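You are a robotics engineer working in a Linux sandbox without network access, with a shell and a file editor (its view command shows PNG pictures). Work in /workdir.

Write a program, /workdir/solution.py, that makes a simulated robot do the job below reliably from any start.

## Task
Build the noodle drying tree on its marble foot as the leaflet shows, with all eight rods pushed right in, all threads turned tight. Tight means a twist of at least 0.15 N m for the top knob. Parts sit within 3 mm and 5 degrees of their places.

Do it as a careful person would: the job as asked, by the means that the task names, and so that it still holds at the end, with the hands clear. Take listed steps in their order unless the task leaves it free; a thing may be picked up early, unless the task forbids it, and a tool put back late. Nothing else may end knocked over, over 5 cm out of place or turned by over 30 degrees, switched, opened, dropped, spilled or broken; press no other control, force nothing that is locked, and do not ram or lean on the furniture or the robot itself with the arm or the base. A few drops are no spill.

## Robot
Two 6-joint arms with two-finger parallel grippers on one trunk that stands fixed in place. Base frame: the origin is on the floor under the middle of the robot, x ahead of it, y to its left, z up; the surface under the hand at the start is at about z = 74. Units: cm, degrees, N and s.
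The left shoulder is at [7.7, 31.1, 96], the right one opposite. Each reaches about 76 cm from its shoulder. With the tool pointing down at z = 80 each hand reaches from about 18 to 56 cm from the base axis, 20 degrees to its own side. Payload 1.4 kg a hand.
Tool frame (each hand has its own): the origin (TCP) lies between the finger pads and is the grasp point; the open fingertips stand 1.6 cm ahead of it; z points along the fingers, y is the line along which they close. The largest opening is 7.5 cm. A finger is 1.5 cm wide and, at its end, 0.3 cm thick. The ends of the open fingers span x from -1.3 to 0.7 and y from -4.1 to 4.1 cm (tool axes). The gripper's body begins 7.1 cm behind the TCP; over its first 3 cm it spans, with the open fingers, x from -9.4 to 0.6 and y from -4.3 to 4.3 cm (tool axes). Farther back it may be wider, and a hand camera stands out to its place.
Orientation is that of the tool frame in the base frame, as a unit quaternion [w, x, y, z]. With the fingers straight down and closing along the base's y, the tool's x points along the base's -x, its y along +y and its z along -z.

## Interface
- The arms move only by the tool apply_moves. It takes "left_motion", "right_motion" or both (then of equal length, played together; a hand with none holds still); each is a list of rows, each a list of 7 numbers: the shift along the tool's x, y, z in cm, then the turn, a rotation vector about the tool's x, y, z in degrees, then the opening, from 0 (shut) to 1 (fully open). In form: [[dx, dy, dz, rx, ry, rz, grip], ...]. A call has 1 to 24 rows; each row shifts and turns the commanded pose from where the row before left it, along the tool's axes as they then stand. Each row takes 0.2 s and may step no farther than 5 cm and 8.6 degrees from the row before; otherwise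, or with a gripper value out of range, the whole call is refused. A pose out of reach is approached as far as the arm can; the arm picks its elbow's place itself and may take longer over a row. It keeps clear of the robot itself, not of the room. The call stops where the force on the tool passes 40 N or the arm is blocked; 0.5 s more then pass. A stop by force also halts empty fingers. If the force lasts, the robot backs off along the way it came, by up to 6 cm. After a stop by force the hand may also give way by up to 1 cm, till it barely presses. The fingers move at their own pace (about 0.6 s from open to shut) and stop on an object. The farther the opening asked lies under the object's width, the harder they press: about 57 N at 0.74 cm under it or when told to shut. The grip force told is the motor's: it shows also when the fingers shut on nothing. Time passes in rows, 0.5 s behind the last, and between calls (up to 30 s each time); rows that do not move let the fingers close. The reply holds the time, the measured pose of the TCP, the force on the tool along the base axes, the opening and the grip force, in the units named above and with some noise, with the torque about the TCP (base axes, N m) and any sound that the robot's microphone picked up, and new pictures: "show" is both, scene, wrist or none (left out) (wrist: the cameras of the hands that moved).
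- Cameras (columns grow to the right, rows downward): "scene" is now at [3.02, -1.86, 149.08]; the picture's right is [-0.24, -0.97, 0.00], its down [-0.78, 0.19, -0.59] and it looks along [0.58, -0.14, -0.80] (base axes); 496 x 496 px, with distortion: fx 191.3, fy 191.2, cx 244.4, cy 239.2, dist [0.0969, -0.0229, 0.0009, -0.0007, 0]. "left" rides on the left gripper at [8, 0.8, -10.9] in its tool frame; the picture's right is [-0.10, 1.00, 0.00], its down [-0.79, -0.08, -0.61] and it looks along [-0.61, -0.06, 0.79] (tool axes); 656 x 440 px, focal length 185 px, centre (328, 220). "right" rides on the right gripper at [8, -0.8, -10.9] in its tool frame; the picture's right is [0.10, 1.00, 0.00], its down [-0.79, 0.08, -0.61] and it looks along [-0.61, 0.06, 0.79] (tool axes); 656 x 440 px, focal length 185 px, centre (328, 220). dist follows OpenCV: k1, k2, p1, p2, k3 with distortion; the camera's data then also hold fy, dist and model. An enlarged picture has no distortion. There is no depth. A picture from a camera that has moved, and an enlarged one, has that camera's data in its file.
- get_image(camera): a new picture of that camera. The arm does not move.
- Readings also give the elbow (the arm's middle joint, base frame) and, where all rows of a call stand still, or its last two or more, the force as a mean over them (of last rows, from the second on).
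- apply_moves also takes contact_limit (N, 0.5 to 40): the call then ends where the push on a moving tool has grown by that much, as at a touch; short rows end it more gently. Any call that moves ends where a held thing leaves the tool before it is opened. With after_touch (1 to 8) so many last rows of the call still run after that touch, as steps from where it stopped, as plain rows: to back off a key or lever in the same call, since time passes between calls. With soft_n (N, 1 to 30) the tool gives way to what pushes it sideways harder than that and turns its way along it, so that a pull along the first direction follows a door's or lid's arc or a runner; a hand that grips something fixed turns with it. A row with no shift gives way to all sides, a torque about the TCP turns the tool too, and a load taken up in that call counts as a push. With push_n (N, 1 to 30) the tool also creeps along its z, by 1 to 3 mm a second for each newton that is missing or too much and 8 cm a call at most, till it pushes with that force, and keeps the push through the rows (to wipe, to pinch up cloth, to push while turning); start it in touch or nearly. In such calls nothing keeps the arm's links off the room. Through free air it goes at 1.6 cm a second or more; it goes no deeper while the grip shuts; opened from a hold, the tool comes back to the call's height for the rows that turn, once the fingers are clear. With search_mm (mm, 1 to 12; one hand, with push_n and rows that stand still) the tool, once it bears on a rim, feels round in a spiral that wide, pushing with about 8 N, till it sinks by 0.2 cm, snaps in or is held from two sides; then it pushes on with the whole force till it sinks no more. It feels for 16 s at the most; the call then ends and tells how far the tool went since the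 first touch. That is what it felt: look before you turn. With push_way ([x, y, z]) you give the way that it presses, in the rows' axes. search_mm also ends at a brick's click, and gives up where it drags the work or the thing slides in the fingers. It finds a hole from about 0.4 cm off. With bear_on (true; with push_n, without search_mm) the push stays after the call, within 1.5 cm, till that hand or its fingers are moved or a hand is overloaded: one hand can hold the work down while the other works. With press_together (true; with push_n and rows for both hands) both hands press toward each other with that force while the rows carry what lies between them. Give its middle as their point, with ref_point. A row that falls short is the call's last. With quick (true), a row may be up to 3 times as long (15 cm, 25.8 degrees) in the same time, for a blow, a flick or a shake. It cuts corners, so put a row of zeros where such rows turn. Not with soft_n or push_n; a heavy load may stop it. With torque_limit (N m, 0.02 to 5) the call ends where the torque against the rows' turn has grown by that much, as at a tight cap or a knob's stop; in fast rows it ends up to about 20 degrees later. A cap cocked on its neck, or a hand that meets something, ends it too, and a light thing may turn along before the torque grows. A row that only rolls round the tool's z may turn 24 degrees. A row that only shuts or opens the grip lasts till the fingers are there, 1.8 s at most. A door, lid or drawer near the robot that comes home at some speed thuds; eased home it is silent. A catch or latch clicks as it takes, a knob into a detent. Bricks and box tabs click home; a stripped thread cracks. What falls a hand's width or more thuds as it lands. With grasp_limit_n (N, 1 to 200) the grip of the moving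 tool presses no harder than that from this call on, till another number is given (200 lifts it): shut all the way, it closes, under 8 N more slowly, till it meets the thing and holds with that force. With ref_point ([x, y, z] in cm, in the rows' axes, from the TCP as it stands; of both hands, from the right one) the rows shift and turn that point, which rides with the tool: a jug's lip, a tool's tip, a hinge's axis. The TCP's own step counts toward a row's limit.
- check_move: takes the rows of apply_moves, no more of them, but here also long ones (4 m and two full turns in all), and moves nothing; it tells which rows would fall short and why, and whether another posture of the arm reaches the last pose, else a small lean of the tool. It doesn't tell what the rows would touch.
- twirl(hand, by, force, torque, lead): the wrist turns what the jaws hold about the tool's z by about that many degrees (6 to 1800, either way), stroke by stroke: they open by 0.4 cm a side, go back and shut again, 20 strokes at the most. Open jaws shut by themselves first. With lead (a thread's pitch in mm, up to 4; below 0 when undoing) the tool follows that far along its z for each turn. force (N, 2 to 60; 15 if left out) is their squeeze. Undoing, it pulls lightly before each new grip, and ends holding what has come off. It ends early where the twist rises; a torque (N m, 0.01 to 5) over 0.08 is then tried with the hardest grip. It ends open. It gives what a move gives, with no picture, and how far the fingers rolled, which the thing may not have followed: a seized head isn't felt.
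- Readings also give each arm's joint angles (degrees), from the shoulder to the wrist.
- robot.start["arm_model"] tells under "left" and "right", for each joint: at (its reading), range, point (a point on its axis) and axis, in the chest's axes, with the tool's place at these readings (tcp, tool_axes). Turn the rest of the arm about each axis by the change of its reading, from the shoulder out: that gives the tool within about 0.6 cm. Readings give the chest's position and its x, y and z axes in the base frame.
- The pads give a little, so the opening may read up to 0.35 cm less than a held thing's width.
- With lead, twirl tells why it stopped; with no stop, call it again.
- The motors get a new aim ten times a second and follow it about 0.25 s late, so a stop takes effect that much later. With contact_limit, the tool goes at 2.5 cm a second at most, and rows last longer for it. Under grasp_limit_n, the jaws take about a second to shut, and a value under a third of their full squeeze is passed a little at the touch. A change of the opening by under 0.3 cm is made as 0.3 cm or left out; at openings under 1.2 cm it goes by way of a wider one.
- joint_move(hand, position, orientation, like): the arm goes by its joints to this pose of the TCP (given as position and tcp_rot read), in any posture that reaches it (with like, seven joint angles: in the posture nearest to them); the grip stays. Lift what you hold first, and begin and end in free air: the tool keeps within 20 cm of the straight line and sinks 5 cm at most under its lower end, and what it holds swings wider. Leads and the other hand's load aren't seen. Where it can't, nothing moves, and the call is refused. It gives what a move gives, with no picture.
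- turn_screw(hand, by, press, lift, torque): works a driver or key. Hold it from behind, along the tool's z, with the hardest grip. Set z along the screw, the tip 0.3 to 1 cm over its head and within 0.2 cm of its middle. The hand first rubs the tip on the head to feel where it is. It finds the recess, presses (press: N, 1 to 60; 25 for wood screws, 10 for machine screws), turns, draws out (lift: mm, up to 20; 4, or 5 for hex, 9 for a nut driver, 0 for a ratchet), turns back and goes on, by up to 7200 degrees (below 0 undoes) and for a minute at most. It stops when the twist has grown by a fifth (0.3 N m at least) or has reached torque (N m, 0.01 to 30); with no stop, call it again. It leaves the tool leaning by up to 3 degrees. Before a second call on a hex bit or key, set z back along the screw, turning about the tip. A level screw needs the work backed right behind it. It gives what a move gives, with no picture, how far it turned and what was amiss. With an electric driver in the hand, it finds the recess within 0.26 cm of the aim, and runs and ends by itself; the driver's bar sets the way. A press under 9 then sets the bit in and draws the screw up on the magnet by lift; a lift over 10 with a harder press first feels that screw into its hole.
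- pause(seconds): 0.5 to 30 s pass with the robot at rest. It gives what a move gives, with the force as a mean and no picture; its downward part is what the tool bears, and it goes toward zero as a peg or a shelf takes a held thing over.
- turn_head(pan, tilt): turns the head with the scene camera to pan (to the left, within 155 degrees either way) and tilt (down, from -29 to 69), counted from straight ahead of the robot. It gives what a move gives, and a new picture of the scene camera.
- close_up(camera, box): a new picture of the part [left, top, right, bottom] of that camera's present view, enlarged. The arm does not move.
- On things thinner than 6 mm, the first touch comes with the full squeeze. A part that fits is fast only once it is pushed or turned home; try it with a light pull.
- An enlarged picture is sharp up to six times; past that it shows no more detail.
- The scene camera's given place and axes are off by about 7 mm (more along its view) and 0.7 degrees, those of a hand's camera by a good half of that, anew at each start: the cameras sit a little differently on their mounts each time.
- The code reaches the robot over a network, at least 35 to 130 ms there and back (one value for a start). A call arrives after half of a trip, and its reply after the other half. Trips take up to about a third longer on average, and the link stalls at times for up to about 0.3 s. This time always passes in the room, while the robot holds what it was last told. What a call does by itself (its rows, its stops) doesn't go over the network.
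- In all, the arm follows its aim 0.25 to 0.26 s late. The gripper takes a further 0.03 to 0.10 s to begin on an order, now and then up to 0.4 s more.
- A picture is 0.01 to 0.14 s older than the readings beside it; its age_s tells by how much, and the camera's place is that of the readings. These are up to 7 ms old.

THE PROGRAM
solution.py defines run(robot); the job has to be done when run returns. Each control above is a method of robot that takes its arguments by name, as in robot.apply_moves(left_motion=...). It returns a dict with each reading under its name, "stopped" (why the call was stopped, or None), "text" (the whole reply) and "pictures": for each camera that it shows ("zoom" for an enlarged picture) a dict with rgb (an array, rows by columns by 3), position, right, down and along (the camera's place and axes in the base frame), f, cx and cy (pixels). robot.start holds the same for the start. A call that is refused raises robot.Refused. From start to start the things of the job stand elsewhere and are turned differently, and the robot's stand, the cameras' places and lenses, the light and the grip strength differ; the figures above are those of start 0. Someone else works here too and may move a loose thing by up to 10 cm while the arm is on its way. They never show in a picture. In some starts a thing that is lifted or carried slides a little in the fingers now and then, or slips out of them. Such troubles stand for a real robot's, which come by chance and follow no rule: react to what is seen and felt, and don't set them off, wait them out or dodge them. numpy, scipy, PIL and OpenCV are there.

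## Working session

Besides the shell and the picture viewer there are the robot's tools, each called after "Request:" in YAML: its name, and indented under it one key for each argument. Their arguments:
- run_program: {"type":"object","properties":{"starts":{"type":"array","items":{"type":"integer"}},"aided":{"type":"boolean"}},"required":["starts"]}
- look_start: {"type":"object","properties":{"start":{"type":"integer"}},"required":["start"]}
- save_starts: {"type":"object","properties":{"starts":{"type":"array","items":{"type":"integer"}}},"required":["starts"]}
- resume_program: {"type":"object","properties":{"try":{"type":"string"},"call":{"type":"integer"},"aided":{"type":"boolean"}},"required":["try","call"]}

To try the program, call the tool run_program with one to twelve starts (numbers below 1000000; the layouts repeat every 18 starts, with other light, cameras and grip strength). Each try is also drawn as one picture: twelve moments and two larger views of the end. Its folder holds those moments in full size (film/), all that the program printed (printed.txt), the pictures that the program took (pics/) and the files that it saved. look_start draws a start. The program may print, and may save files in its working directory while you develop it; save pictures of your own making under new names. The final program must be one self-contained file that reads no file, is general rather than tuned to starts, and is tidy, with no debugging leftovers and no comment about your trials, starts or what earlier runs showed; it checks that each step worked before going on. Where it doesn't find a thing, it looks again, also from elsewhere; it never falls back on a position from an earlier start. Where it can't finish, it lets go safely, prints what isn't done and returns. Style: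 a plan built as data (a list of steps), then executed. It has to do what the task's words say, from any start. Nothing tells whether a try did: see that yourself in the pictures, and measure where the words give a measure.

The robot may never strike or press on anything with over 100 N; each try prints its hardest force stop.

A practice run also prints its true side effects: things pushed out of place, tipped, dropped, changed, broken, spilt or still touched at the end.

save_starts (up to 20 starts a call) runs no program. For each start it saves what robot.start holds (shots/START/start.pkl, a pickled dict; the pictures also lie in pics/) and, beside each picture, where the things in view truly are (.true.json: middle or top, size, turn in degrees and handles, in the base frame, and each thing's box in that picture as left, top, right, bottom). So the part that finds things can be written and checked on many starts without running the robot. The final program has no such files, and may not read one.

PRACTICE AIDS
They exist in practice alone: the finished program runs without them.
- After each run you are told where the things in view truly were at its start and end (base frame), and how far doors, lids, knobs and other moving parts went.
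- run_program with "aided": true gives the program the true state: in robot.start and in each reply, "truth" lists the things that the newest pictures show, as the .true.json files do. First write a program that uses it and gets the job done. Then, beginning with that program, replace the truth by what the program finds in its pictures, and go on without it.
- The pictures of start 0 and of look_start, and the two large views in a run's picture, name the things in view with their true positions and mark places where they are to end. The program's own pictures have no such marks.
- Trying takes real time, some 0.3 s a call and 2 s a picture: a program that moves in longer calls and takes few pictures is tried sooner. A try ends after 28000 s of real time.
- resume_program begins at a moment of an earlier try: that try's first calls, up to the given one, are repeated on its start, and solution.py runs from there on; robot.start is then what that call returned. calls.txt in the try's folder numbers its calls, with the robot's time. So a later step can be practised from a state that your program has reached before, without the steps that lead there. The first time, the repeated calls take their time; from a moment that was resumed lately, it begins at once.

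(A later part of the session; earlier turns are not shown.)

```bash
cd /workdir; cat src/g_arm.py src/h_cell.py src/i_watch.py
```

```text
# ---------------------------------------------------------------- moving an arm

BASE_PLAY = 0.1
STIFFNESS = np.array([80, 80, 80, 10, 10, 10.0])
FRICTION = np.array([0.07, 0.33, 0.14, 0.15, 0.17, 0.27])


class Trouble(Exception):
    """A step did not work out."""


class Missing(Trouble):
    """A thing is nowhere to be found, or cannot be reached."""


class Lost(Trouble):
    """A part is not where it was believed to be."""

    def __init__(self, name, text):
        super().__init__(text)
        self.name = name


class Arm:
    """One arm, moved by true tool poses; it makes up for its joints' friction and give."""

    def __init__(self, cell, hand):
        self.cell, self.hand, self.belief = cell, hand, cell.belief
        self.camera = hand + ' camera'
        self.opening, self.play, self.held = 1.0, 0.0, None
        self.drift, self.bias = np.zeros(6), np.zeros(6)
        self.motors = self.command = None

    def read(self, reply):
        w, *xyz = reply[self.hand + '_tcp_rot']
        self.reading = pose(reply[self.hand + '_position'], Rotation.from_quat([*xyz, w]).as_matrix())
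        self.gap = reply[self.hand + '_finger_gap']
        self.force, self.torque = (np.array(reply[self.hand + key]) for key in ('_wrist_force', '_ft_torque'))
        motors = joints_for(self.hand, self.reading)
        if self.command is None:
            self.command = self.reading
        else:
            self.play = float(np.clip(self.play - (motors - self.motors)[0], -BASE_PLAY, BASE_PLAY))
        self.motors = motors
        self.belief.moved(self.hand, motors + np.eye(6)[0] * self.play)

    @property
    def tool(self):
        return self.belief[self.hand]

    @property
    def joints(self):
        return joints_for(self.hand, self.tool)

    @property
    def grip(self):
        """Where the held thing is in the tool frame."""
        return self.belief.values[self.held]

    def body(self):
        load = (kind_of(self.held), self.grip) if self.held else None
        return Body(self.hand, max(self.gap, self.opening * OPEN), load)

    def spare(self, T):
        """Degrees that the motors have to spare with the tool truly at T."""
        return slack(joints_for(self.hand, T) - self.belief.values[self.hand][ZEROS] - (0, 0.5, 0.6, 0.3, 0, 0))

    def give(self, T, load, point):
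        """How far the joints give way when the tool exerts a force and a torque at a point."""
        rates = jacobian(self.hand, joints_for(self.hand, T), apply(T, point))
        return np.degrees(rates.T @ np.r_[load, 0, 0, 0][:6] / STIFFNESS)

    def commands(self, poses, load=(0, 0, 0), point=(0, 0, 0)):
        """The commands under which the tool goes through these poses while it exerts a load."""
        commands, last = [], self.belief.motors[self.hand]
        for T in poses:
            q = self.belief.motors_for(self.hand, T)
            self.drift, last = np.clip(self.drift + (q - last) / 0.12, -1, 1), q
            lead = self.bias + (FRICTION + np.eye(6)[0] * BASE_PLAY) * self.drift
            commands.append(links(self.hand, q + lead + self.give(T, load, point))[-1])
        return commands

    def rows(self, commands, step=3.5, degrees=8.0):
        """Rows that lead the command through these poses, on straight lines between them."""
        rows = []
        for goal in commands:
            d = offset(goal, self.command)
            count = int(max(norm(d[:3]) / step, norm(d[3:]) / degrees)) + 1
            marks = [nudged(self.command, d * k / count) for k in range(count + 1)]
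            for a, b in zip(marks, marks[1:]):
                D = inv(a) @ b
                rows.append([*map(float, D[:3, 3]), *map(float, rotvec(D)), self.opening])
            self.command = goal
        return rows

    def drive(self, commands, step=3.5, degrees=8.0, **options):
        rows = self.rows(commands, step, degrees)
        for k in range(0, len(rows), 24):
            reply = self.cell.call('apply_moves', **{self.hand + '_motion': rows[k:k + 24]}, **options)
            if reply['stopped']:
                self.command, self.bias = self.reading, np.zeros(6)
                break
        if self.held and self.gap < HOLDING[kind_of(self.held)].width - 0.6:
            name = self.release(None)
            raise Lost(name, f'the {name} slipped out of the fingers')
        return reply

    def release(self, parent):
        """Note that the held part now goes with something else."""
        name, self.held = self.held, None
        self.belief.attach(name, parent)
        return name

    def move(self, *poses, load=(0, 0, 0), point=(0, 0, 0), **options):
        return self.drive(self.commands(poses, load, point), **options)

    def glide(self, T, step=1.5, **options):
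        """Go to T on a straight line."""
        start, d = self.tool, offset(T, self.tool)
        count = int(max(norm(d[:3]) / step, norm(d[3:]) / 6)) + 1
        return self.move(*(nudged(start, d * (k + 1) / count) for k in range(count)), **options)

    def learn(self, T):
        """In free air, what a move to T fell short by is added to the next ones."""
        short = self.belief.motors_for(self.hand, T) - self.belief.motors[self.hand]
        self.bias = np.clip(self.bias + 0.4 * short, -2, 2)

    def settle(self, T, point=(0, 0, 0), within=0.1, tries=4):
        """In free air, bring a point of the tool to where T puts it."""
        for _ in range(tries):
            d = offset(T @ pose(point), self.tool @ pose(point))
            if norm(d[:3]) < within and norm(d[3:]) < 0.4 + 3 * within:
                break
            self.glide(T)
            self.learn(T)

    def set_gap(self, gap, **options):
        self.opening = float(np.clip(gap / OPEN, 0, 1))
        return self.drive([self.command], **options)

    def travel(self, T):
        """Go to T on a way that keeps clear of everything known."""
        way = route(self.body(), self.joints, joints_for(self.hand, T), self.cell.room(self))
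        if way is None:
            raise Trouble(f'no free way for the {self.hand} arm')
        poses = [self.tool]
        for a, b in zip(way, way[1:]):
            fine = [links(self.hand, q)[-1] for q in joint_steps(a, b, 1.0)]
            for this, following in zip(fine, fine[1:] + [None]):
                d = offset(following, poses[-1]) if following is not None else np.full(6, np.inf)
                if norm(d[:3]) > 3.3 or norm(d[3:]) > 7.5:
                    poses.append(this)
        reply = self.move(*poses[1:], step=4.5, degrees=8.5)
        if reply['stopped'] or norm(offset(T, self.tool)[:3]) > 2.5:
            raise Trouble(f'the {self.hand} arm was held up: {reply["stopped"]}')
        self.learn(T)
# ---------------------------------------------------------------- the robot and its cameras

SHARP_ZOOM = 6


def stated_camera(picture):
    return frame(picture['position'], picture['along'], np.array(picture['right'], float))


class Cell:
    """The robot together with what it knows of the things around it."""

    def __init__(self, robot):
        self.robot, self.belief = robot, Belief()
        self.arms = {hand: Arm(self, hand) for hand in SIDE}
        self.found, self.unsure, self.furniture, self.table = [], set(), TRUNK, None
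        self.lenses = {name + ' camera': picture for name, picture in robot.start['pictures'].items()}
        self.belief.head = stated_camera(self.lenses['scene camera'])
        for arm in self.arms.values():
            arm.read(robot.start)

    def call(self, control, **arguments):
        reply = getattr(self.robot, control)(**arguments)
        if 'left_position' in reply:
            for arm in self.arms.values():
                arm.read(reply)
        return reply

    def other(self, arm):
        return next(a for a in self.arms.values() if a is not arm)

    def enter(self, name, T, cov):
        if name not in self.found:
            self.found.append(name)
        self.belief.put(name, T, cov)

    def forget(self, name):
        self.found = [other for other in self.found if other != name]

    def knows(self, name):
        return name is None or name in SIDE or (name in self.found and self.knows(self.belief.parents[name]))

    @property
    def things(self):
        return [name for name in self.found if self.knows(name)]

    def room(self, arm=None, ignore=()):
        """All that an arm may run into; without an arm, all that stands on the table."""
        names = [name for name in self.things if name not in ignore and self.belief.parents[name] not in SIDE]
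        points = [apply(self.belief[name], part_points(kind_of(name))) for name in names]
        if arm:
            points.append(self.other(arm).body().points(self.other(arm).joints))
        slabs = [(self.belief[name] @ top, halves) for name in names for top, halves in shape_of(name).slabs]
        return Room(np.vstack([self.furniture, *points]), slabs)

    def screens(self, camera, skip=()):
        """What may hide a thing from a camera, and by how much to widen it."""
        screens = [(shape_of(name), self.belief[name], -0.3 if 'board' in name else 0.08)
                   for name in self.things if name not in skip]
        for arm in self.arms.values():
            if arm.hand not in skip:
                screens.append((gripper_shape(round(arm.gap, 1)), arm.tool, 0.12 if arm.camera == camera else 0.4))
        return screens + [(PLATE, np.eye(4), 0.2)]

    def pixels(self, camera, points):
        """Where points show in a camera's plain picture, and that picture's size."""
        lens = self.lenses[camera]
        view, (k1, k2) = View(lens, self.belief[camera]), lens.get('dist', (0, 0))[:2]
        pixels = view.project(points) - view.centre
        r2 = np.minimum(((pixels / view.f) ** 2).sum(axis=1, keepdims=True), 2.5)
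        return view.centre + pixels * (1 + k1 * r2 + k2 * r2 ** 2), view.size

    def zoom(self, camera, low, high):
        box = [int(round(v)) for v in (*low, *high)]
        picture = self.call('close_up', camera=camera.split()[0], box=box)['pictures']['zoom']
        return View(picture, self.belief[camera], camera)

    def snap(self, camera, points, margin=1.0):
        """An enlarged picture that takes in these points and a margin around them."""
        pixels, size = self.pixels(camera, points)
        border = margin * self.lenses[camera]['f'] / cdist(points, [self.belief[camera][:3, 3]]).min()
        low, high = np.clip([pixels.min(axis=0) - border, pixels.max(axis=0) + border], 0, size)
        half = size * np.clip(((high - low) / size).max(), 1 / SHARP_ZOOM, 1) / 2
        middle = np.clip((low + high) / 2, half, size - half)
        return self.zoom(camera, middle - half, middle + half)

    def prepare(self, view, name):
        """Bring a picture's camera, and what may hide a thing in it, up to date."""
        view.camera, view.screens = self.belief[view.name] @ view.bend, self.screens(view.name, [name])

    def measure(self, view, name, near=None, least=0.4):
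        """Fit a thing in a picture just taken and, if it is there, take that in.

        near is a pose with its doubt to start from, where the belief is too vague for that.
        """
        prior, cov = near or (self.belief[name], 2 * self.belief.doubt(name, view.name) + doubt(0.02, 0.1))
        self.prepare(view, name)
        fit = locate(view, shape_of(name), prior, cov)
        self.note(view, name, fit, prior)
        if fit.support < least or fit.count < 12:
            return False
        noise = self.sight_noise(view, name, fit.pose)
        self.belief.relate(name, view.name, unbiased(fit, prior, cov).pose, fit.information, noise)
        return True

    def measure_others(self, view, name):
        """Take in whatever else lies on the table and shows well in a picture of a thing."""
        for other in self.things:
            if other not in (name, 'leaflet') and self.belief.parents[other] is None:
                self.prepare(view, other)
                points = view.visible(shape_of(other), self.belief[other])[0]
                if len(points) > (20 if other in STANDING else 90):
                    self.measure(view, other, least=0.65)

    @staticmethod
    def sight_noise(view, name, T):
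        """What a fit can be off by because the drawn shape is not quite the real one."""
        seen = apply(T, view.visible(shape_of(name), T)[0])
        middle, size = seen.mean(axis=0), norm(np.ptp(seen, axis=0))
        sight = middle - view.camera[:3, 3]
        carry = lever(T[:3, 3] - middle)
        noise = doubt((0.012, 0.012, 0.012 + 0.04 * norm(sight) / size), 0.05 + 1.2 / size, frame(middle, sight))
        return carry @ noise @ carry.T

    def look(self, camera, *names, points=None, margin=1.5):
        """Take one picture of some things, or of these points of them; tell which were there."""
        if points is None:
            points = np.vstack([apply(self.belief[name], shape_of(name).corners()) for name in names])
        view = self.snap(camera, points, margin)
        return [name for name in names if self.measure(view, name)]

    def calibrate_hand(self, arm):
        """Find how a hand's camera sits on its mount from where the open fingers show."""
        tips = np.array([(0.6, y, z) for y in (-5.5, 5.5) for z in (-3.5, 1.6)])
        view, tool = self.snap(arm.camera, apply(arm.tool, tips)), arm.tool
        cov = self.belief.doubt(arm.hand, arm.camera)
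        fit = locate(view, gripper_shape(round(arm.gap, 1)), tool, cov)
        if fit.support > 0.6:
            noise = doubt((0.04, 0.01, 0.06), 0.3, tool)
            self.belief.relate(arm.hand, arm.camera, unbiased(fit, tool, cov).pose, fit.information, noise)
        return fit.support > 0.6

    def note_search(self, plan, sharp, name, mark, T):
        pass

    def note(self, view, name, fit, prior):
        pass
# ---------------------------------------------------------------- looking with a free hand

def rest_pose(hand):
    bearing = 65 * SIDE[hand]
    return aimed(arm_base(hand) + level(bearing) * 29 + 2 * Z, bearing, 15)


def rest(arm):
    if norm(offset(rest_pose(arm.hand), arm.tool)[:3]) > 3:
        arm.travel(rest_pose(arm.hand))


def vantages(arm, point, distances):
    """Tool poses from which the hand's camera has the point in view, clear of the fingers."""
    camera, bearing = mount(arm.hand)[:3, 3], heading(point - arm_base(arm.hand))
    for distance, pitch, swing, aside in itertools.product(
            distances, range(0, 91, 15), range(-75, 76, 15), (0, -28, 28)):
        ahead = camera + distance * rot(X * aside) @ rot(Y * -14) @ Z
        yield aimed(point, bearing + swing, pitch) @ pose(-ahead)


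def watch(cell, arm, points, dislike, skip=(), distances=(24, 31), stay=0.3):
    """Bring a free hand to where its camera sees the points; dislike prices a line of sight."""
    middle, screens = points.mean(axis=0), cell.screens(None, [*skip, arm.hand])
    body, room, choices = arm.body(), cell.room(arm), []
    for k, T in enumerate([arm.tool, *vantages(arm, middle, distances)]):
        if arm.spare(T) > 3:
            eye = View(cell.lenses[arm.camera], T @ cell.belief.values[arm.camera])
            if eye.inside(eye.project(points), 25).all():
                sight = middle - eye.camera[:3, 3]
                cost = dislike(unit(sight)) + norm(sight) / 25 + 2.5 * np.exp(-(arm.spare(T) - 2) / 7)
                choices.append((cost - stay * (k == 0), k, T, eye.camera[:3, 3]))
    best = (np.inf, None, None)
    for cost, k, T, eye in sorted(choices, key=lambda c: c[:2]):
        if cost < best[0] and body.clearance(joints_for(arm.hand, T), room) > (2.5 if k else 1.5):
            hidden = np.zeros(len(points), bool)
            for shape, place, grow in screens + [(gripper_shape(round(arm.gap, 1)), T, 0.1)]:
                hidden |= shape.hides(place, points, eye, grow + 0.3)
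            best = min(best, (cost + 3 * hidden.mean(), k, T), key=lambda c: c[0])
    if best[1]:
        arm.travel(best[2])
    return best[1] is not None


def across(axis, other):
    """Prices a line of sight that is to run across another and a little against an axis."""
    return lambda sight: 2 * (sight @ unit(other)) ** 2 + 2 * (sight @ axis + 0.25) ** 2


def along(direction):
    return lambda sight: 3 * (1 - sight @ unit(direction))
```

```bash
cd /workdir; cat src/i_xfind.py src/j_hold.py src/k_skills.py
```

```text
# ---------------------------------------------------------------- finding things on the table

PARTS = ('stick', 'red hub', 'dark hub', 'knob', 'post', 'spacer')
RODS = tuple(f'rod {k + 1}' for k in range(len(RACK)))
REACHED = np.array([(14, -76), (80, 58)])
LEAST_MARK = {'rod': 0.45, 'post board': 0.45, 'post': 0.5}


def scene_from_above(cell):
    """All of the table that the arms reach, from the scene camera's enlarged pictures."""
    for arm in cell.arms.values():
        rest(arm)
    points = grid(np.arange(14, 72, 2.0), np.arange(-76, 60, 2.0), [TABLE + 1])
    pixels, size = cell.pixels('scene camera', points)
    pixels, side = pixels[within(pixels, 0, size, 0)], size[0] // SHARP_ZOOM + 1
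    tiles = np.unique((pixels - pixels.min(axis=0)) // (side - 9), axis=0)
    lows = np.clip(pixels.min(axis=0) + tiles * (side - 9) - 4, 0, size - side).astype(int)
    return view_from_above([cell.zoom('scene camera', low, low + side) for low in lows], *REACHED)


def take_in(cell, view, name, T):
    """Enter a thing that shows at T in a picture."""
    kind, standing = kind_of(name), name in STANDING
    if standing:
        height = TABLE - shape_of(name).corners()[:, 2].min()
        level_pose = frame((*T[:2, 3], height), Z, T[:3, 0])
        cell.enter(name, level_pose, doubt((5, 5, 0.05), (0.1, 0.1, 20)))
    else:
        drop = cell.room().drop(apply(T, part_points(kind)))
        drop, height = (drop, 0.15) if abs(drop) < 0.8 else (0, 0.6)
        cell.enter(name, shift(z=-drop) @ T, lying_doubt(kind, T, 5, height, tilt_doubt(kind, T), 20))
    if not cell.measure(view, name, (T, lying_doubt(kind, T, 0.1, 0.4, tilt_doubt(kind, T) / 2, 1)), 0.2):
        cell.enter(name, T, lying_doubt(kind, T, 0.7, 0.5, tilt_doubt(kind, T), 4))


def spot(cell, plan, name, allowed=None, sharp=None):
    """Search a view from above for a thing, and enter it if it is there."""
    kind, guesses = kind_of(name), [cell.belief[name]] if sharp and cell.knows(name) else []
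    cell.forget(name)
    for view in filter(None, (plan, sharp)):
        cell.prepare(view, name)
    for other in set(cell.things) - plan.crossed:
        cross_out(plan, other, cell.belief[other])
        plan.crossed.add(other)
    if allowed is None:
        places = plan.at_level(np.indices(plan.size)[:, ::8, ::8].T, TABLE)
        allowed = cv2.resize(np.uint8(cell.table.distance(places) < -1), plan.size) > 0
    mark, T = search(plan, kind, allowed, cell.room(), sharp, guesses)
    cell.note_search(plan, sharp, name, mark, T)
    if mark < LEAST_MARK.get(kind, 0.55):
        return False
    take_in(cell, sharp or plan, name, T @ turn(Z, 180) if kind == 'post board' and T[0, 1] < 0 else T)
    cell.unsure.add(name)
    return True


def note_clutter(cell, plan, top):
    """Big things on the table that are no part of the job are kept clear of as well."""
    rest_of = top & ~plan.tint('green') & ~plan.blanked
    for name in cell.things:
        rest_of &= ~footprint(plan, name, cell.belief[name], 2 * int(SCALE))
    rest_of = cv2.morphologyEx(np.uint8(rest_of), cv2.MORPH_OPEN, np.ones((int(9 * SCALE),) * 2))
    rest_of = cv2.dilate(rest_of, np.ones((int(5 * SCALE),) * 2)) > 0
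    stride = int(2 * SCALE)
    places = plan.at_level(np.argwhere(rest_of[::stride, ::stride])[:, ::-1] * stride, TABLE)
    cell.furniture = np.vstack([TRUNK, places + 2 * Z, places + 5 * Z])
    plan.blank(rest_of)


def survey(cell):
    """Find the table, the foot, the boards, the leaflet and the parts with the scene camera."""
    plan = scene_from_above(cell)
    top = table_top(plan)
    if top.mean() < 0.2:
        raise Trouble('the table was not found')
    rim = plan.at_level(cv2.convexHull(np.argwhere(top[::4, ::4])[:, ::-1].astype(np.int32))[:, 0] * 4, TABLE)
    behind_plate = PLATE.hides(np.eye(4), rim * (1, 0, 1) - X / 2, plan.camera[:3, 3], 0.2)
    rim = np.vstack([rim, rim[behind_plate] - 6 * X])
    cell.table = Convex(np.vstack([rim - 50 * Z, rim + 50 * Z]))
    for name in STANDING:
        spot(cell, plan, name, top)
    note_clutter(cell, plan, top)
    for name, slot in zip(RODS, RACK if cell.knows('rod board') else ()):
        cell.prepare(plan, name)
        _, mark, T = sighting(plan, 'rod', cell.belief['rod board'] @ slot)
        if mark > 0.33:
            take_in(cell, plan, name, frame(T[:3, 3], T[:3, 2], Z))
    for name in PARTS:
        spot(cell, plan, name)


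def scan(cell, name, middle, radius):
    """Search the table around a place with a hand's camera."""
    points = middle + grid((-radius, radius), (-radius, radius), [0])
    for arm in sorted(cell.arms.values(), key=lambda a: norm(arm_base(a.hand) - middle)):
        if not arm.held:
            rest(cell.other(arm))
            if watch(cell, arm, np.vstack([points, [middle] * 4]), along(-Z), skip=[name], stay=0):
                view = cell.snap(arm.camera, points)
                cell.measure_others(view, name)
                plan = view_from_above([view], middle[:2] - radius - 4, middle[:2] + radius + 4)
                return spot(cell, plan, name, sharp=view)
    return False


def inspect(cell, name):
    """Look closely at how a thing lies; tell whether it is there."""
    shape = shape_of(name)
    radius = np.linalg.norm(shape.corners() - shape.middle, axis=1).max()
    if scan(cell, name, apply(cell.belief[name], shape.middle), 0.8 * radius + 3):
        cell.unsure.discard(name)
        return True
    cell.forget(name)
    return False


def find(cell, name):
    """Make sure of where a thing is; if need be, look for it all over the table with the hands."""
    if cell.knows(name) and (name not in cell.unsure or inspect(cell, name)):
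        return
    if spot(cell, scene_from_above(cell), name) and inspect(cell, name):
        return
    last = cell.belief[name][:3, 3] if name in cell.belief.values else np.array([15, -30, TABLE])
    places = grid((20, 37, 54), np.arange(-56, 57, 16), [TABLE + 1])
    for place in sorted(places, key=lambda p: norm(p - last) + 25 * (p[0] > 20)):
        if cell.table.distance(place) < 0 and scan(cell, name, place, 11) and inspect(cell, name):
            return
    raise Missing(f'the {name} was not found')


def calibrate(cell, arm):
    """Learn the errors of an arm and its camera by looking at the foot from three sides."""
    rest(cell.other(arm))
    cell.calibrate_hand(arm)
    bearing, seen = heading(cell.belief['foot'][:3, 3] - arm_base(arm.hand)), []
    for swing, dip in ((0, 75), (45, 45), (-45, 45)):
        corners = apply(cell.belief['foot'], shape_of('foot').corners())
        watch(cell, arm, corners, along(rot(Z * (bearing + swing)) @ rot(Y * dip) @ X), skip=['foot'], stay=0)
        seen += cell.look(arm.camera, 'foot')
    if len(seen) < 2:
        raise Lost('foot', 'the foot is not where it was')
    cell.unsure.discard('foot')
# ---------------------------------------------------------------- ways to hold a part

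@dataclass
class Holding:
    """How a kind of part may be held: lean from its axis, height on it, depth short of the TCP."""
    width: float
    leans: tuple
    heights: tuple
    depths: tuple
    turns: int = 4
    length: float = 0.0    # given where either end may be up

    def twins(self, flips=True):
        """The moves that leave the part looking the same."""
        twins = [turn(Z, 360 * k / self.turns) for k in range(self.turns)]
        if self.length and flips:
            twins += [S @ shift(z=self.length) @ turn(Y, 180) for S in twins]
        return twins


UPRIGHT_LEANS = (35, 25, 15, 45, 55, 65, 80, 95, 110, 125, -70, -90, -110)
LONG_LEANS = (65, 58, 75, 85, 95, 105, 120, -60, -80, -100, -120)
HUB_HOLDING = Holding(6.0, (35, 25, 15, 45, 55, 70, 90), (1.7,), (0.2, 0.6, 1.0), length=HUB_HEIGHT)
HOLDING = {
    'stick': Holding(1.0, LONG_LEANS, (8, 7, 9.5, 11), (0.7, 1.0, 1.3)),
    'post': Holding(2.4, LONG_LEANS, (9, 8, 10.5, 12, 13.5), (0.7, 1.0)),
    'dark hub': HUB_HOLDING, 'red hub': HUB_HOLDING,
    'spacer': Holding(2.6, UPRIGHT_LEANS[:9], (2.0,), (0.2, 0.6, 1.0), length=SPACER_HEIGHT),
    'knob': Holding(3.25, UPRIGHT_LEANS, (2.1,), (0.0, 0.4, 0.8), turns=24),
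    'rod': Holding(1.0, (75, 60, 90, 105, 118, -75, -60, -95), (7.5, 6, 9.5), (0.7, 1.25), 24, ROD_LENGTH),
}
HOVER, RETREAT = 5.0, 3.5


def gap_for(name):
    return min(OPEN, HOLDING[kind_of(name)].width + 1.6)


@functools.cache
def grasps_of(kind):
    """Tool poses in a part's frame, each with a cost; the first of each list is liked best."""
    holding, grasps = HOLDING[kind], []
    palm = gripper_shape(OPEN).solids[-2:] + CAMERA_SOLIDS
    for lean, height, depth in itertools.product(holding.leans, holding.heights, holding.depths):
        cost = min(abs(lean - holding.leans[0]) / 60, 0.9) + abs(height - holding.heights[0]) / 8
        grasp = shift(z=height) @ aimed((0, 0, 0), 0, lean) @ shift(z=-depth)
        if min(solid.distance(apply(inv(grasp), part_points(kind))).min() for solid in palm) > 0.3:
            grasps.append((cost + abs(depth - holding.depths[0]) / 2, grasp))
    return grasps


class Reach:
    """What the ways of handling one part cost one arm, with the other arm out of the way."""

    def __init__(self, cell, arm, name):
        self.arm, self.name, self.holding = arm, name, HOLDING[kind_of(name)]
        self.body, self.room = Body(arm.hand, gap_for(name), fingers=2.5), cell.room(ignore=[name])

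    def cheapest(self, choices, limit=np.inf):
        """Of (cost, tool poses, label) choices, the one that costs least, as (cost, label)."""
        priced = []
        for cost, poses, label in choices:
            spare = self.arm.spare(poses[0])
            spare = min(spare, *map(self.arm.spare, poses[1:])) if spare > 2 else spare
            if spare > 2:
                priced.append((cost + 2.5 * np.exp(-(spare - 2) / 7), poses, label))
        best = (limit, None)
        for cost, poses, label in sorted(priced, key=lambda c: c[0]):
            if cost < best[0]:
                clearance = self.body.clearances([joints_for(self.arm.hand, T) for T in poses], self.room).min()
                cost += 2.5 * np.exp(-(clearance - 0.5) / 0.7) if clearance > 0.5 else np.inf
                best = (cost, label) if cost < best[0] else best
        return best if best[1] is not None else (np.inf, None)

    def taking(self, place, grasp, limit=np.inf):
        """The best twin for taking the part at a place, or setting it down there, with a grasp."""
        poses = [(place @ S @ grasp, S) for S in self.holding.twins()]
        return self.cheapest([(2 * abs(T[2, 1]), [T, shift(z=HOVER) @ T], S) for T, S in poses
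                              if T[2, 2] < 0.1 and abs(T[2, 1]) < 0.45], limit)

    def fitting(self, seat, stroke, grasp):
        """The best twin for fitting the part so held into its seat, and for drawing the hand back."""
        lifted = seat @ shift(z=stroke + 2.5)
        return self.cheapest([(0.0, [lifted @ S @ grasp, seat @ S @ grasp, seat @ S @ grasp @ shift(z=-RETREAT)], S)
                              for S in self.holding.twins(flips=False)])

    def grasps(self, price):
        """The grasps for which a price is finite, with that added to their cost."""
        priced = [(cost + price(grasp)[0], grasp) for cost, grasp in grasps_of(kind_of(self.name))]
        return sorted((g for g in priced if np.isfinite(g[0])), key=lambda g: g[0])

    def choose(self, place, grasps):
        """Of some priced grasps, the one that best suits a place as well."""
        best = Choice(np.inf)
        for cost, grasp in grasps:
            taking, twin = self.taking(place, grasp, best.cost - cost) if cost < best.cost else (np.inf, None)
            if twin is not None:
                best = Choice(cost + taking, self.arm, self.name, place @ twin, grasp)
        return best


@dataclass(order=True)
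class Choice:
    """An arm, the pose of a part on the table and the grasp with which it is held there."""
    cost: float
    arm: Arm = field(default=None, compare=False)
    name: str = field(default=None, compare=False)
    place: np.ndarray = field(default=None, compare=False)
    grasp: np.ndarray = field(default=None, compare=False)


def free_places(cell, name, near):
    """Poses in which a part may be set down, well clear of all else; those near a point come first."""
    kind, room = kind_of(name), cell.room(ignore=[name])
    shape, things = SHAPES[kind], KDTree(room.points[:, :2])
    upright = [] if kind in ('stick', 'post', 'rod') else [(0, way) for way in ((0,) if kind == 'knob' else (0, 30, 60))]
    lying = [] if 'hub' in kind else [(78 if kind == 'knob' else 90, way) for way in range(0, 360, 45)]
    spots, kept = grid(np.arange(24, 57, 2.0), np.arange(-50, 51, 2.0), [TABLE]), []
    levels = [(TABLE, None)] + [(top[2, 3], k) for k, (top, halves) in enumerate(room.slabs) if min(halves) > 10]
    for spot_at, (height, board) in itertools.product(sorted(spots, key=lambda p: norm(p - near)), levels):
        if len(kept) < 10 and all(norm(spot_at - other) > 7 for other in kept):
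            for tilt, way in upright + lying:
                T = pose(spot_at, rot(Z * way) @ rot(Y * tilt)) @ pose(-shape.middle)
                T = shift(z=height - apply(T, shape.corners())[:, 2].min()) @ T
                points = apply(T, shape.corners())
                beside = [(np.abs(apply(inv(top), points)[:, :2]) - halves).max(axis=1) for top, halves in room.slabs]
                beside = [-d if k == board else d for k, d in enumerate(beside)] + [-cell.table.distance(points) - 5]
                if np.min(beside) > 1.5 and things.query(apply(T, part_points(kind))[:, :2])[0].min() > 3.5:
                    kept += [spot_at] * (not kept or kept[-1] is not spot_at)
                    yield T
# ---------------------------------------------------------------- taking parts and setting them down

def rename_axes(belief, name, T):
    """Describe a symmetric part by T, another of its equal frames."""
    slot, before = belief.slots[name], belief.values[name]
    belief.values[name] = before @ inv(belief[name]) @ T
    change = np.eye(len(belief.cov))
    change[slot, slot] = lever(belief.values[name][:3, 3] - before[:3, 3])
    belief.cov = change @ belief.cov @ change.T


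def close_on(arm, name, squeeze=200):
    """Shut the fingers, and make sure that they hold the part."""
    arm.set_gap(0, grasp_limit_n=squeeze)
    width = HOLDING[kind_of(name)].width
    if not width - 0.5 < arm.gap < width + 0.25:
        arm.set_gap(gap_for(name))
        arm.glide(arm.tool @ shift(z=-RETREAT))
        raise Lost(name, f'the fingers missed the {name}')


def grip_part(arm, name):
    """Shut the fingers on a part; the pads centre it and square it to themselves."""
    close_on(arm, name)
    belief, arm.held = arm.belief, name
    belief.attach(name, arm.hand)
    belief.loosen(name, doubt((0.08, 0.3, 0.08), (3, 1, 3), arm.tool))
    grip = arm.grip
    along_part = -grip[:3, 3] @ grip[:3, 2]
    axis = grip[:3, 2] * (1, 0, 1)
    side = grip[:3, 0] if HOLDING[kind_of(name)].turns > 4 else np.cross(Y, axis) * np.sign(grip[1, 1])
    squared = frame(apply(grip, (0, 0, along_part)) * (1, 0, 1), axis, side) @ shift(z=-along_part)
    carry = lever(arm.tool[:3, 3] - belief[name][:3, 3])
    information = carry.T @ firmness((np.inf, 0.02, np.inf), (0.3, np.inf, 0.3), arm.tool) @ carry
    belief.relate(name, arm.hand, arm.tool @ squared, information)


def take(cell, choice):
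    """Pick a part up in the chosen way."""
    belief, arm, name, grasp = cell.belief, choice.arm, choice.name, choice.grasp
    rename_axes(belief, name, choice.place)
    rest(cell.other(arm))
    arm.opening = gap_for(name) / OPEN
    for go, height in ((arm.travel, HOVER), (arm.glide, 2.0)):
        go(shift(z=height) @ belief[name] @ grasp)
        if not cell.look(arm.camera, name):
            raise Lost(name, f'the {name} is not where it was')
    arm.settle(shift(z=2.0) @ belief[name] @ grasp, within=0.15)
    arm.glide(belief[name] @ grasp, step=1.0)
    grip_part(arm, name)
    arm.glide(shift(z=HOVER) @ arm.tool)


def set_down(cell, arm, place):
    """Put the held part on the table at a pose."""
    rest(cell.other(arm))
    arm.travel(shift(z=HOVER) @ place @ inv(arm.grip))
    arm.glide(shift(z=0.6) @ place @ inv(arm.grip))
    arm.glide(shift(z=-0.15) @ place @ inv(arm.grip), step=0.15)
    name = arm.release(None)
    arm.set_gap(gap_for(name))
    arm.glide(shift(z=HOVER) @ arm.tool)
    cell.unsure.add(name)


def put_away(cell, arm):
    """Set the held part down wherever that is easiest."""
    reach, places = Reach(cell, arm, arm.held), free_places(cell, arm.held, arm.tool[:3, 3])
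    best = min((reach.choose(place, [(0, inv(arm.grip))]) for place in places), default=Choice(np.inf))
    if best.arm is None:
        raise Trouble(f'there is no place to set the {arm.held} down')
    set_down(cell, arm, best.place)


def relay(cell, name, fit_grasps):
    """Move a part to where, and turn it so that, it can be taken with one of these grasps."""
    reaches = [Reach(cell, arm, name) for arm in cell.arms.values()]
    here, best = cell.belief[name], (np.inf, None)
    take_grasps = [reach.grasps(functools.partial(reach.taking, here)) for reach in reaches]
    for place in free_places(cell, name, here[:3, 3]):
        first = min(reach.choose(place, grasps) for reach, grasps in zip(reaches, take_grasps))
        if first.cost < best[0]:
            second = min(reach.choose(place, fit_grasps[reach.arm]) for reach in reaches)
            best = min(best, (first.cost + second.cost, first), key=lambda b: b[0])
        if best[0] < 4:
            break
    if best[1] is None:
        raise Missing(f'the {name} lies where it cannot be taken')
    first = best[1]
    take(cell, Reach(cell, first.arm, name).choose(here, [(0, first.grasp)]))
    set_down(cell, first.arm, first.place)


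def loose_parts(cell, kind):
    """The parts of a kind that may be taken next, made sure of; one that has strayed comes first."""
    names = [name for name in PARTS + RODS if kind_of(name) == kind and not cell.belief.parents.get(name)]
    for name in names:
        if cell.knows(name) and name in cell.unsure and inspect(cell, name):
            return [name]
    if not any(map(cell.knows, names)):
        find(cell, names[0])
    return list(filter(cell.knows, names))


def pick_up(cell, kind, seat, stroke):
    """Get a part into a hand so that it can be fitted; gives that arm."""
    for _ in range(3):
        names, fit_grasps, best = loose_parts(cell, kind), {}, Choice(np.inf)
        for arm in cell.arms.values():
            reach = Reach(cell, arm, names[0])
            fit_grasps[arm] = reach.grasps(functools.partial(reach.fitting, seat(), stroke))
            for name in names:
                choice = Reach(cell, arm, name).choose(cell.belief[name], fit_grasps[arm])
                choice.cost += 0.02 * (len(names) > 1) * (80 - norm(cell.belief[name][:3, 3] - arm_base('right')))
                best = min(best, choice)
        if best.arm:
            take(cell, best)
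            return best.arm
        relay(cell, names[0], fit_grasps)
    raise Trouble(f'the {kind} could not be taken so that it fits')
```

```bash
cd /workdir; cat src/l_fit.py src/m_screw.py src/n_steps.py
```

```text
# ---------------------------------------------------------------- fitting a held part

class Fitting:
    """A held part on its way into its seat. Heights count back along the seat's z axis."""

    def __init__(self, cell, arm, step, seat):
        self.cell, self.arm, self.belief, self.step = cell, arm, cell.belief, step
        self.name, self.helper, self.place = arm.held, cell.other(arm), seat
        twin = self.choose_twin()
        if twin is None:
            put_away(cell, arm)
            raise Trouble(f'the {self.name} was held so that it could not be fitted')
        self.place = seat @ twin

    def choose_twin(self):
        return Reach(self.cell, self.arm, self.name).fitting(self.seat, self.step.stroke, inv(self.arm.grip))[1]

    @property
    def seat(self):
        return self.belief[self.step.base] @ self.place

    @property
    def tip(self):
        return self.arm.grip[:3, 3]

    def at(self, height, wiggle=np.eye(4)):
        return self.seat @ shift(z=height) @ wiggle @ inv(self.arm.grip)

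    def height(self):
        return float((inv(self.seat) @ self.belief[self.name])[2, 3])

    def mouth(self, *heights):
        return apply(self.seat, [(0, 0, self.step.stroke + height) for height in heights])

    def look(self, camera, close=False):
        """Look at the seat's mouth and the part, or only its tip; tell which of the two were there."""
        points = self.mouth(-0.7, 1.5)
        if not close:
            points = np.vstack([points, apply(self.belief[self.name], shape_of(self.name).corners())])
        return set(self.cell.look(camera, self.step.base, self.name, points=points, margin=self.step.margin))

    def allow_play(self):
        """The post has play in the foot, and so has what is on it."""
        if self.step.base != 'foot':
            self.belief.loosen('post', doubt(0.02, (0.25, 0.25, 0.7)))

    def allow_slide(self, cm, degrees):
        self.belief.loosen(self.name, doubt((cm, 0.01, cm), (0.1, degrees, 0.1), self.arm.tool))

    def bring_helper(self):
        axis, mouth = self.seat[:3, 2], self.mouth(0, 0.7, 1.4, 2.5)
        sight = np.cross(np.cross(axis, mouth[0] - self.belief[self.arm.camera][:3, 3]), axis)
        watch(self.cell, self.helper, mouth, across(axis, sight), skip=[self.name, self.step.base])

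    def line_up(self):
        """Bring the part just before the mouth, seen from both hands."""
        arm, stroke, both = self.arm, self.step.stroke, {self.name, self.step.base}
        self.allow_play()
        self.allow_slide(0.25, 2.5)
        seen = self.look(arm.camera)
        if self.name not in seen:
            self.allow_slide(0.8, 9)
            seen |= self.look(arm.camera)
        if seen == both:
            arm.glide(self.at(stroke + 1.0))
        self.bring_helper()
        seen |= self.look(self.helper.camera)
        if self.step.base not in seen:
            raise Lost('foot', f'the {self.step.base} is not where it was')
        if self.name not in seen:
            put_away(self.cell, arm)
            raise Trouble(f'the {self.name} shifted in the fingers')
        arm.settle(self.at(stroke + 0.5), self.tip, within=0.15)
        for camera in (arm.camera, self.helper.camera):
            self.look(camera, close=True)

    def push(self, poses, force):
        self.arm.move(*poses, load=-force * self.seat[:3, 2], point=self.tip)

    def circle(self, height, radius, twist, turns=2):
        angles = np.arange(6 * turns + 1) * 60
        sizes = np.r_[np.linspace(0.6, 1, len(angles) - 1), 0]
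        return [self.at(height, pose(level(a) * radius * s, rot(Z * twist * s * np.sin(np.radians(a / 2)))))
                for a, s in zip(angles, sizes)]

    def enter(self):
        """Lead the part in by its chamfer; tell whether it went in."""
        stroke, goal = self.step.stroke, self.step.stroke - self.step.lead
        self.arm.settle(self.at(stroke + 0.3), self.tip, within=0.1)
        self.push([self.at(h) for h in np.arange(stroke, goal - 0.5, -0.2)], 0.5)
        for share, radius in ((0.3, 0.2), (0.6, 0.35)):
            if self.height() > goal:
                self.push(self.circle(self.height() - 0.4, radius, 2), share * self.step.force)
        return self.height() < goal

    def slide_home(self):
        """Push on, harder where it sticks, till the part stands under the full force."""
        force = 1.0
        for _ in range(30):
            before = self.height()
            stride = float(np.clip(before - 0.2, 0.4, 1.8))
            poses = [self.at(before - d) for d in np.linspace(0, stride, 5)[1:]]
            if force > 3 and before > 0.3:
                poses += self.circle(before - stride, 0.15, 1.5, turns=1)
            self.push(poses, force)
            if before - self.height() > 0.4 * stride + 0.1 and self.height() > -1:
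                force = max(1.0, force - 2)
            elif force < self.step.force:
                force = min(self.step.force, force + 3)
            else:
                break
        self.arm.move(self.at(max(self.height(), -self.step.give)))
        return self.height() < 0.45

    def back_out(self):
        self.arm.glide(self.at(self.step.stroke + 2.0), step=0.8)

    def let_go(self):
        self.arm.release(self.step.base)
        self.arm.set_gap(gap_for(self.name))
        self.arm.glide(self.arm.tool @ shift(z=-RETREAT))

    def check(self, expected=0.0):
        """Look at the part where it was let go; gives its height over the seat."""
        belief = self.belief
        belief.put(self.name, self.place @ shift(z=expected), doubt((0.06, 0.06, 0.35), (1, 1, 1.5), self.place),
                   self.step.base)
        self.allow_play()
        seen = self.look(self.arm.camera) | self.look(self.helper.camera)
        if self.name not in seen:
            corners = apply(belief[self.name], shape_of(self.name).corners())
            watch(self.cell, self.helper, corners, along(corners[0] - arm_base(self.helper.hand)), [self.name], stay=0)
            if self.name not in self.look(self.helper.camera):
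                belief.attach(self.name, None)
                raise Lost(self.name, f'the {self.name} did not stay in its place')
        return self.height()

    def insert(self):
        """Bring the part to its seat and into it."""
        self.arm.travel(self.at(self.step.stroke + 2.5))
        for _ in range(4):
            self.line_up()
            if self.enter() and self.slide_home():
                return
            self.back_out()
        put_away(self.cell, self.arm)
        raise Trouble(f'the {self.name} would not go in')

    def run(self):
        self.insert()
        grasp = inv(self.arm.grip)
        for _ in range(3):
            self.let_go()
            if self.check() < self.step.leeway:
                return
            self.arm.settle(self.belief[self.name] @ grasp @ shift(z=-RETREAT), within=0.15)
            self.arm.glide(self.belief[self.name] @ grasp)
            grip_part(self.arm, self.name)
            self.slide_home()
        self.let_go()
        raise Missing(f'the {self.name} does not go right home')
# ---------------------------------------------------------------- screwing the knob on

PITCH, THREAD = 0.12, 0.7    # in cm: a turn, and all of the thread
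TIGHT = 0.24                 # N m as the motors tell it, their friction included
SQUEEZE, MOST_SQUEEZE = 16, 28


@dataclass
class Swing:
    """A stroke of an arm about an upright axis: its clockwise degrees, where it starts, the grasp."""
    span: int
    start: int
    arm: Arm
    grasp: np.ndarray


def longest_swing(cell, arm, axis, grasp, heights):
    """The longest stroke that an arm can make with a grasp, at each of these heights."""
    reach, free = Reach(cell, arm, 'knob'), np.ones(72, bool)
    for height in heights:
        poses = [axis @ shift(z=height) @ turn(Z, 5 * k) @ grasp for k in range(72)]
        free &= np.array([arm.spare(T) > 6 for T in poses])
        free &= reach.body.clearances([joints_for(arm.hand, T) for T in poses], reach.room) > 1.0
    best, count = (0, 0), 0
    for k, flag in enumerate(np.r_[free, free]):
        count = count + 1 if flag else 0
        best = max(best, (count, k))
    return Swing(5 * (best[0] - 1), 5 * best[1], arm, grasp)


class Screwing(Fitting):
    """The knob is set on the stud, and turned stroke by stroke till the fingers slip on it.

    The squeeze is chosen so that they slip at a twist which is tight but harms no thread.
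    """

    def choose_twin(self):
        swing = longest_swing(self.cell, self.arm, self.seat, inv(self.arm.grip), (THREAD, self.step.stroke + 2.5))
        self.span = max(swing.span, 0)
        return turn(Z, swing.start) if self.span else super().choose_twin()

    def slide_home(self):
        """Start the thread under a light push."""
        close_on(self.arm, self.name, SQUEEZE)
        self.push([self.at(THREAD, turn(Z, -a)) for a in np.linspace(0, self.span, 2 + self.span // 7)], 2)
        return self.height() < THREAD + 0.2

    def sweep(self, swing, height, begin, end):
        """Turn the hand about the stud, from one share of a stroke to another."""
        angles = swing.start - swing.span * np.linspace(begin, end, 2 + int(abs(end - begin) * swing.span / 7.2))
        swing.arm.move(*(self.seat @ shift(z=height) @ turn(Z, a) @ swing.grasp for a in angles))

    def twist(self, arm):
        """The twist with which the knob holds against the hand."""
        self.cell.call('pause', seconds=0.5)
        return float((arm.torque + np.cross(arm.tool[:3, 3] - self.seat[:3, 3], arm.force) / 100)[2])

    def tighten(self, height):
        """Stroke on till the twist is there; tell whether it is."""
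        cell, grasps = self.cell, [shift(z=2.1) @ aimed((0, 0, 0), 0, lean) for lean in (50, 40, 60, 70)]
        swing = max((longest_swing(cell, arm, self.seat, grasp, (0, THREAD)) for grasp in grasps
                     for arm in (self.arm, self.helper)), key=lambda s: s.span + 15 * (s.arm is self.arm))
        arm, squeeze = swing.arm, SQUEEZE
        self.arm, self.helper = arm, cell.other(arm)
        rest(self.helper)
        arm.opening = gap_for(self.name) / OPEN
        midway = turn(Z, swing.start - swing.span / 2) @ swing.grasp
        arm.travel(self.seat @ shift(z=height) @ midway @ shift(z=-RETREAT))
        self.look(arm.camera)
        arm.glide(self.seat @ shift(z=height) @ midway)
        arm.bias, share, tight = np.zeros(6), 0.5, False
        while not tight and squeeze <= MOST_SQUEEZE:
            self.sweep(swing, max(height, 0), share, 0)
            close_on(arm, self.name, squeeze)
            self.sweep(swing, max(height, 0), 0, 1)
            height, share = height - PITCH * swing.span / 360, 1
            tight = height < 0.3 and self.twist(arm) > TIGHT
            squeeze += 2 * (height < -0.15)
            arm.set_gap(gap_for(self.name) - 0.7)
        self.sweep(swing, 0, 1, 0.5)
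        arm.glide(arm.tool @ shift(z=-RETREAT))
        return tight

    def run(self):
        self.insert()
        first = Swing(self.span, 0, self.arm, inv(self.arm.grip))
        self.arm.move(self.arm.tool)
        self.arm.release(self.step.base)
        self.arm.set_gap(gap_for(self.name))
        self.sweep(first, THREAD, 1, 0.5)
        self.arm.glide(self.arm.tool @ shift(z=-RETREAT))
        height = self.check(THREAD)
        for _ in range(2):
            tight = self.tighten(min(height, THREAD))
            self.bring_helper()
            height = self.check()
            if tight and height < self.step.leeway:
                return
        raise Missing('the knob did not come tight')
# ---------------------------------------------------------------- the plan

@dataclass
class Step:
    """One picture of the leaflet. Lengths are in cm, along the way on which the part goes in."""
    text: str
    part: str
    base: str
    seats: list            # the part's poses in the base's frame
    stroke: float          # from the mouth to the seat
    lead: float            # once this far in, the part has found its way
    margin: float          # what to take into a picture around the mouth
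    force: float = 7.0     # N, the firmest push
    give: float = 0.1      # how far the seat gives way to a push
    leeway: float = 0.3    # how far the part may seem to be short of its seat
    skill: type = Fitting


def onto_post(text, part, height, degrees=0, **more):
    seat = shift(z=SHOULDER + height) @ turn(Z, degrees)
    return Step(text, part, 'post', [seat], POST_LENGTH - SHOULDER - height, **more)


def rods_into(hub, floor):
    seats = [frame(level(90 * k) * floor + Z * HUB_HEIGHT / 2, level(90 * k), Z) for k in range(4)]
    return Step(f'push four rods into the {hub}', 'rod', hub, seats, HUB_RADIUS - floor, 1.3, 3.0,
                force=2.5, give=0.3, leeway=0.18)


PLAN = [
    Step('stand the lifting stick in the foot', 'stick', 'foot', [shift(*STICK_HOLE, -STICK_HOLE_DEPTH)],
         STICK_HOLE_DEPTH, 0.8, 2.0),
    Step('stand the post in the foot', 'post', 'foot', [shift(z=-POST_HOLE_DEPTH)], POST_HOLE_DEPTH, 0.8, 2.6),
    onto_post('slide the dark hub onto the post', 'dark hub', 0, lead=2.0, margin=3.8),
    onto_post('slide the spacer onto the post', 'spacer', HUB_HEIGHT, lead=2.0, margin=2.4),
    onto_post('slide the red hub onto the post', 'red hub', HUB_HEIGHT + SPACER_HEIGHT, 45, lead=2.0, margin=3.8),
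    onto_post('screw the knob on tight', 'knob', 2 * HUB_HEIGHT + SPACER_HEIGHT, lead=0.2, margin=2.4,
              force=4.0, leeway=0.2, skill=Screwing),
    rods_into('dark hub', 0.8),
    rods_into('red hub', 1.13),
]


def persist(cell, action, tries=6):
    """Carry an action out; after a trouble, take stock and try again."""
    for left in reversed(range(tries)):
        try:
            return action()
        except Missing:
            raise
        except Trouble as trouble:
            print(f'Trouble: {trouble}.')
            if not left:
                raise
            if isinstance(trouble, Lost):
                cell.forget(trouble.name)
                spot(cell, scene_from_above(cell), trouble.name)


def get_ready(cell):
    for arm in cell.arms.values():
        arm.glide(shift(z=max(0, 96 - arm.tool[2, 3])) @ arm.tool)
    survey(cell)
    for arm in cell.arms.values():
        persist(cell, lambda: (cell.knows('foot') or find(cell, 'foot'), calibrate(cell, arm)))
    for name in PARTS:
        if not cell.knows(name):
            persist(cell, lambda: find(cell, name))


def fit_one(cell, step, seat):
    find(cell, 'foot')
    arm = next((arm for arm in cell.arms.values() if arm.held), None)
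    arm = arm or pick_up(cell, step.part, lambda: cell.belief[step.base] @ seat, step.stroke)
    rest(cell.other(arm))
    step.skill(cell, arm, step, seat).run()


def carry_out(cell, step):
    """Fill a step's seats, those first that are farthest from the left arm."""
    def distance(seat):
        return norm(apply(cell.belief[step.base] @ seat, 10 * Z) - arm_base('left'))

    for seat in sorted(step.seats, key=distance, reverse=True):
        persist(cell, lambda: fit_one(cell, step, seat))


def stand_clear(cell):
    """Set down whatever is held, and take the hands away."""
    for arm in cell.arms.values():
        try:
            if arm.held:
                put_away(cell, arm)
            rest(arm)
        except (Trouble, cell.robot.Refused) as trouble:
            print(f'The {arm.hand} hand is not clear: {trouble}.')


def run(robot):
    cell, to_do = Cell(robot), list(PLAN)
    try:
        get_ready(cell)
        while to_do:
            carry_out(cell, to_do[0])
            print(f'Done: {to_do.pop(0).text}.')
    except (Trouble, robot.Refused) as trouble:
        print(f'Stopped: {trouble}.')
    stand_clear(cell)
    for step in to_do:
        print(f'Not done: {step.text}.')
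```

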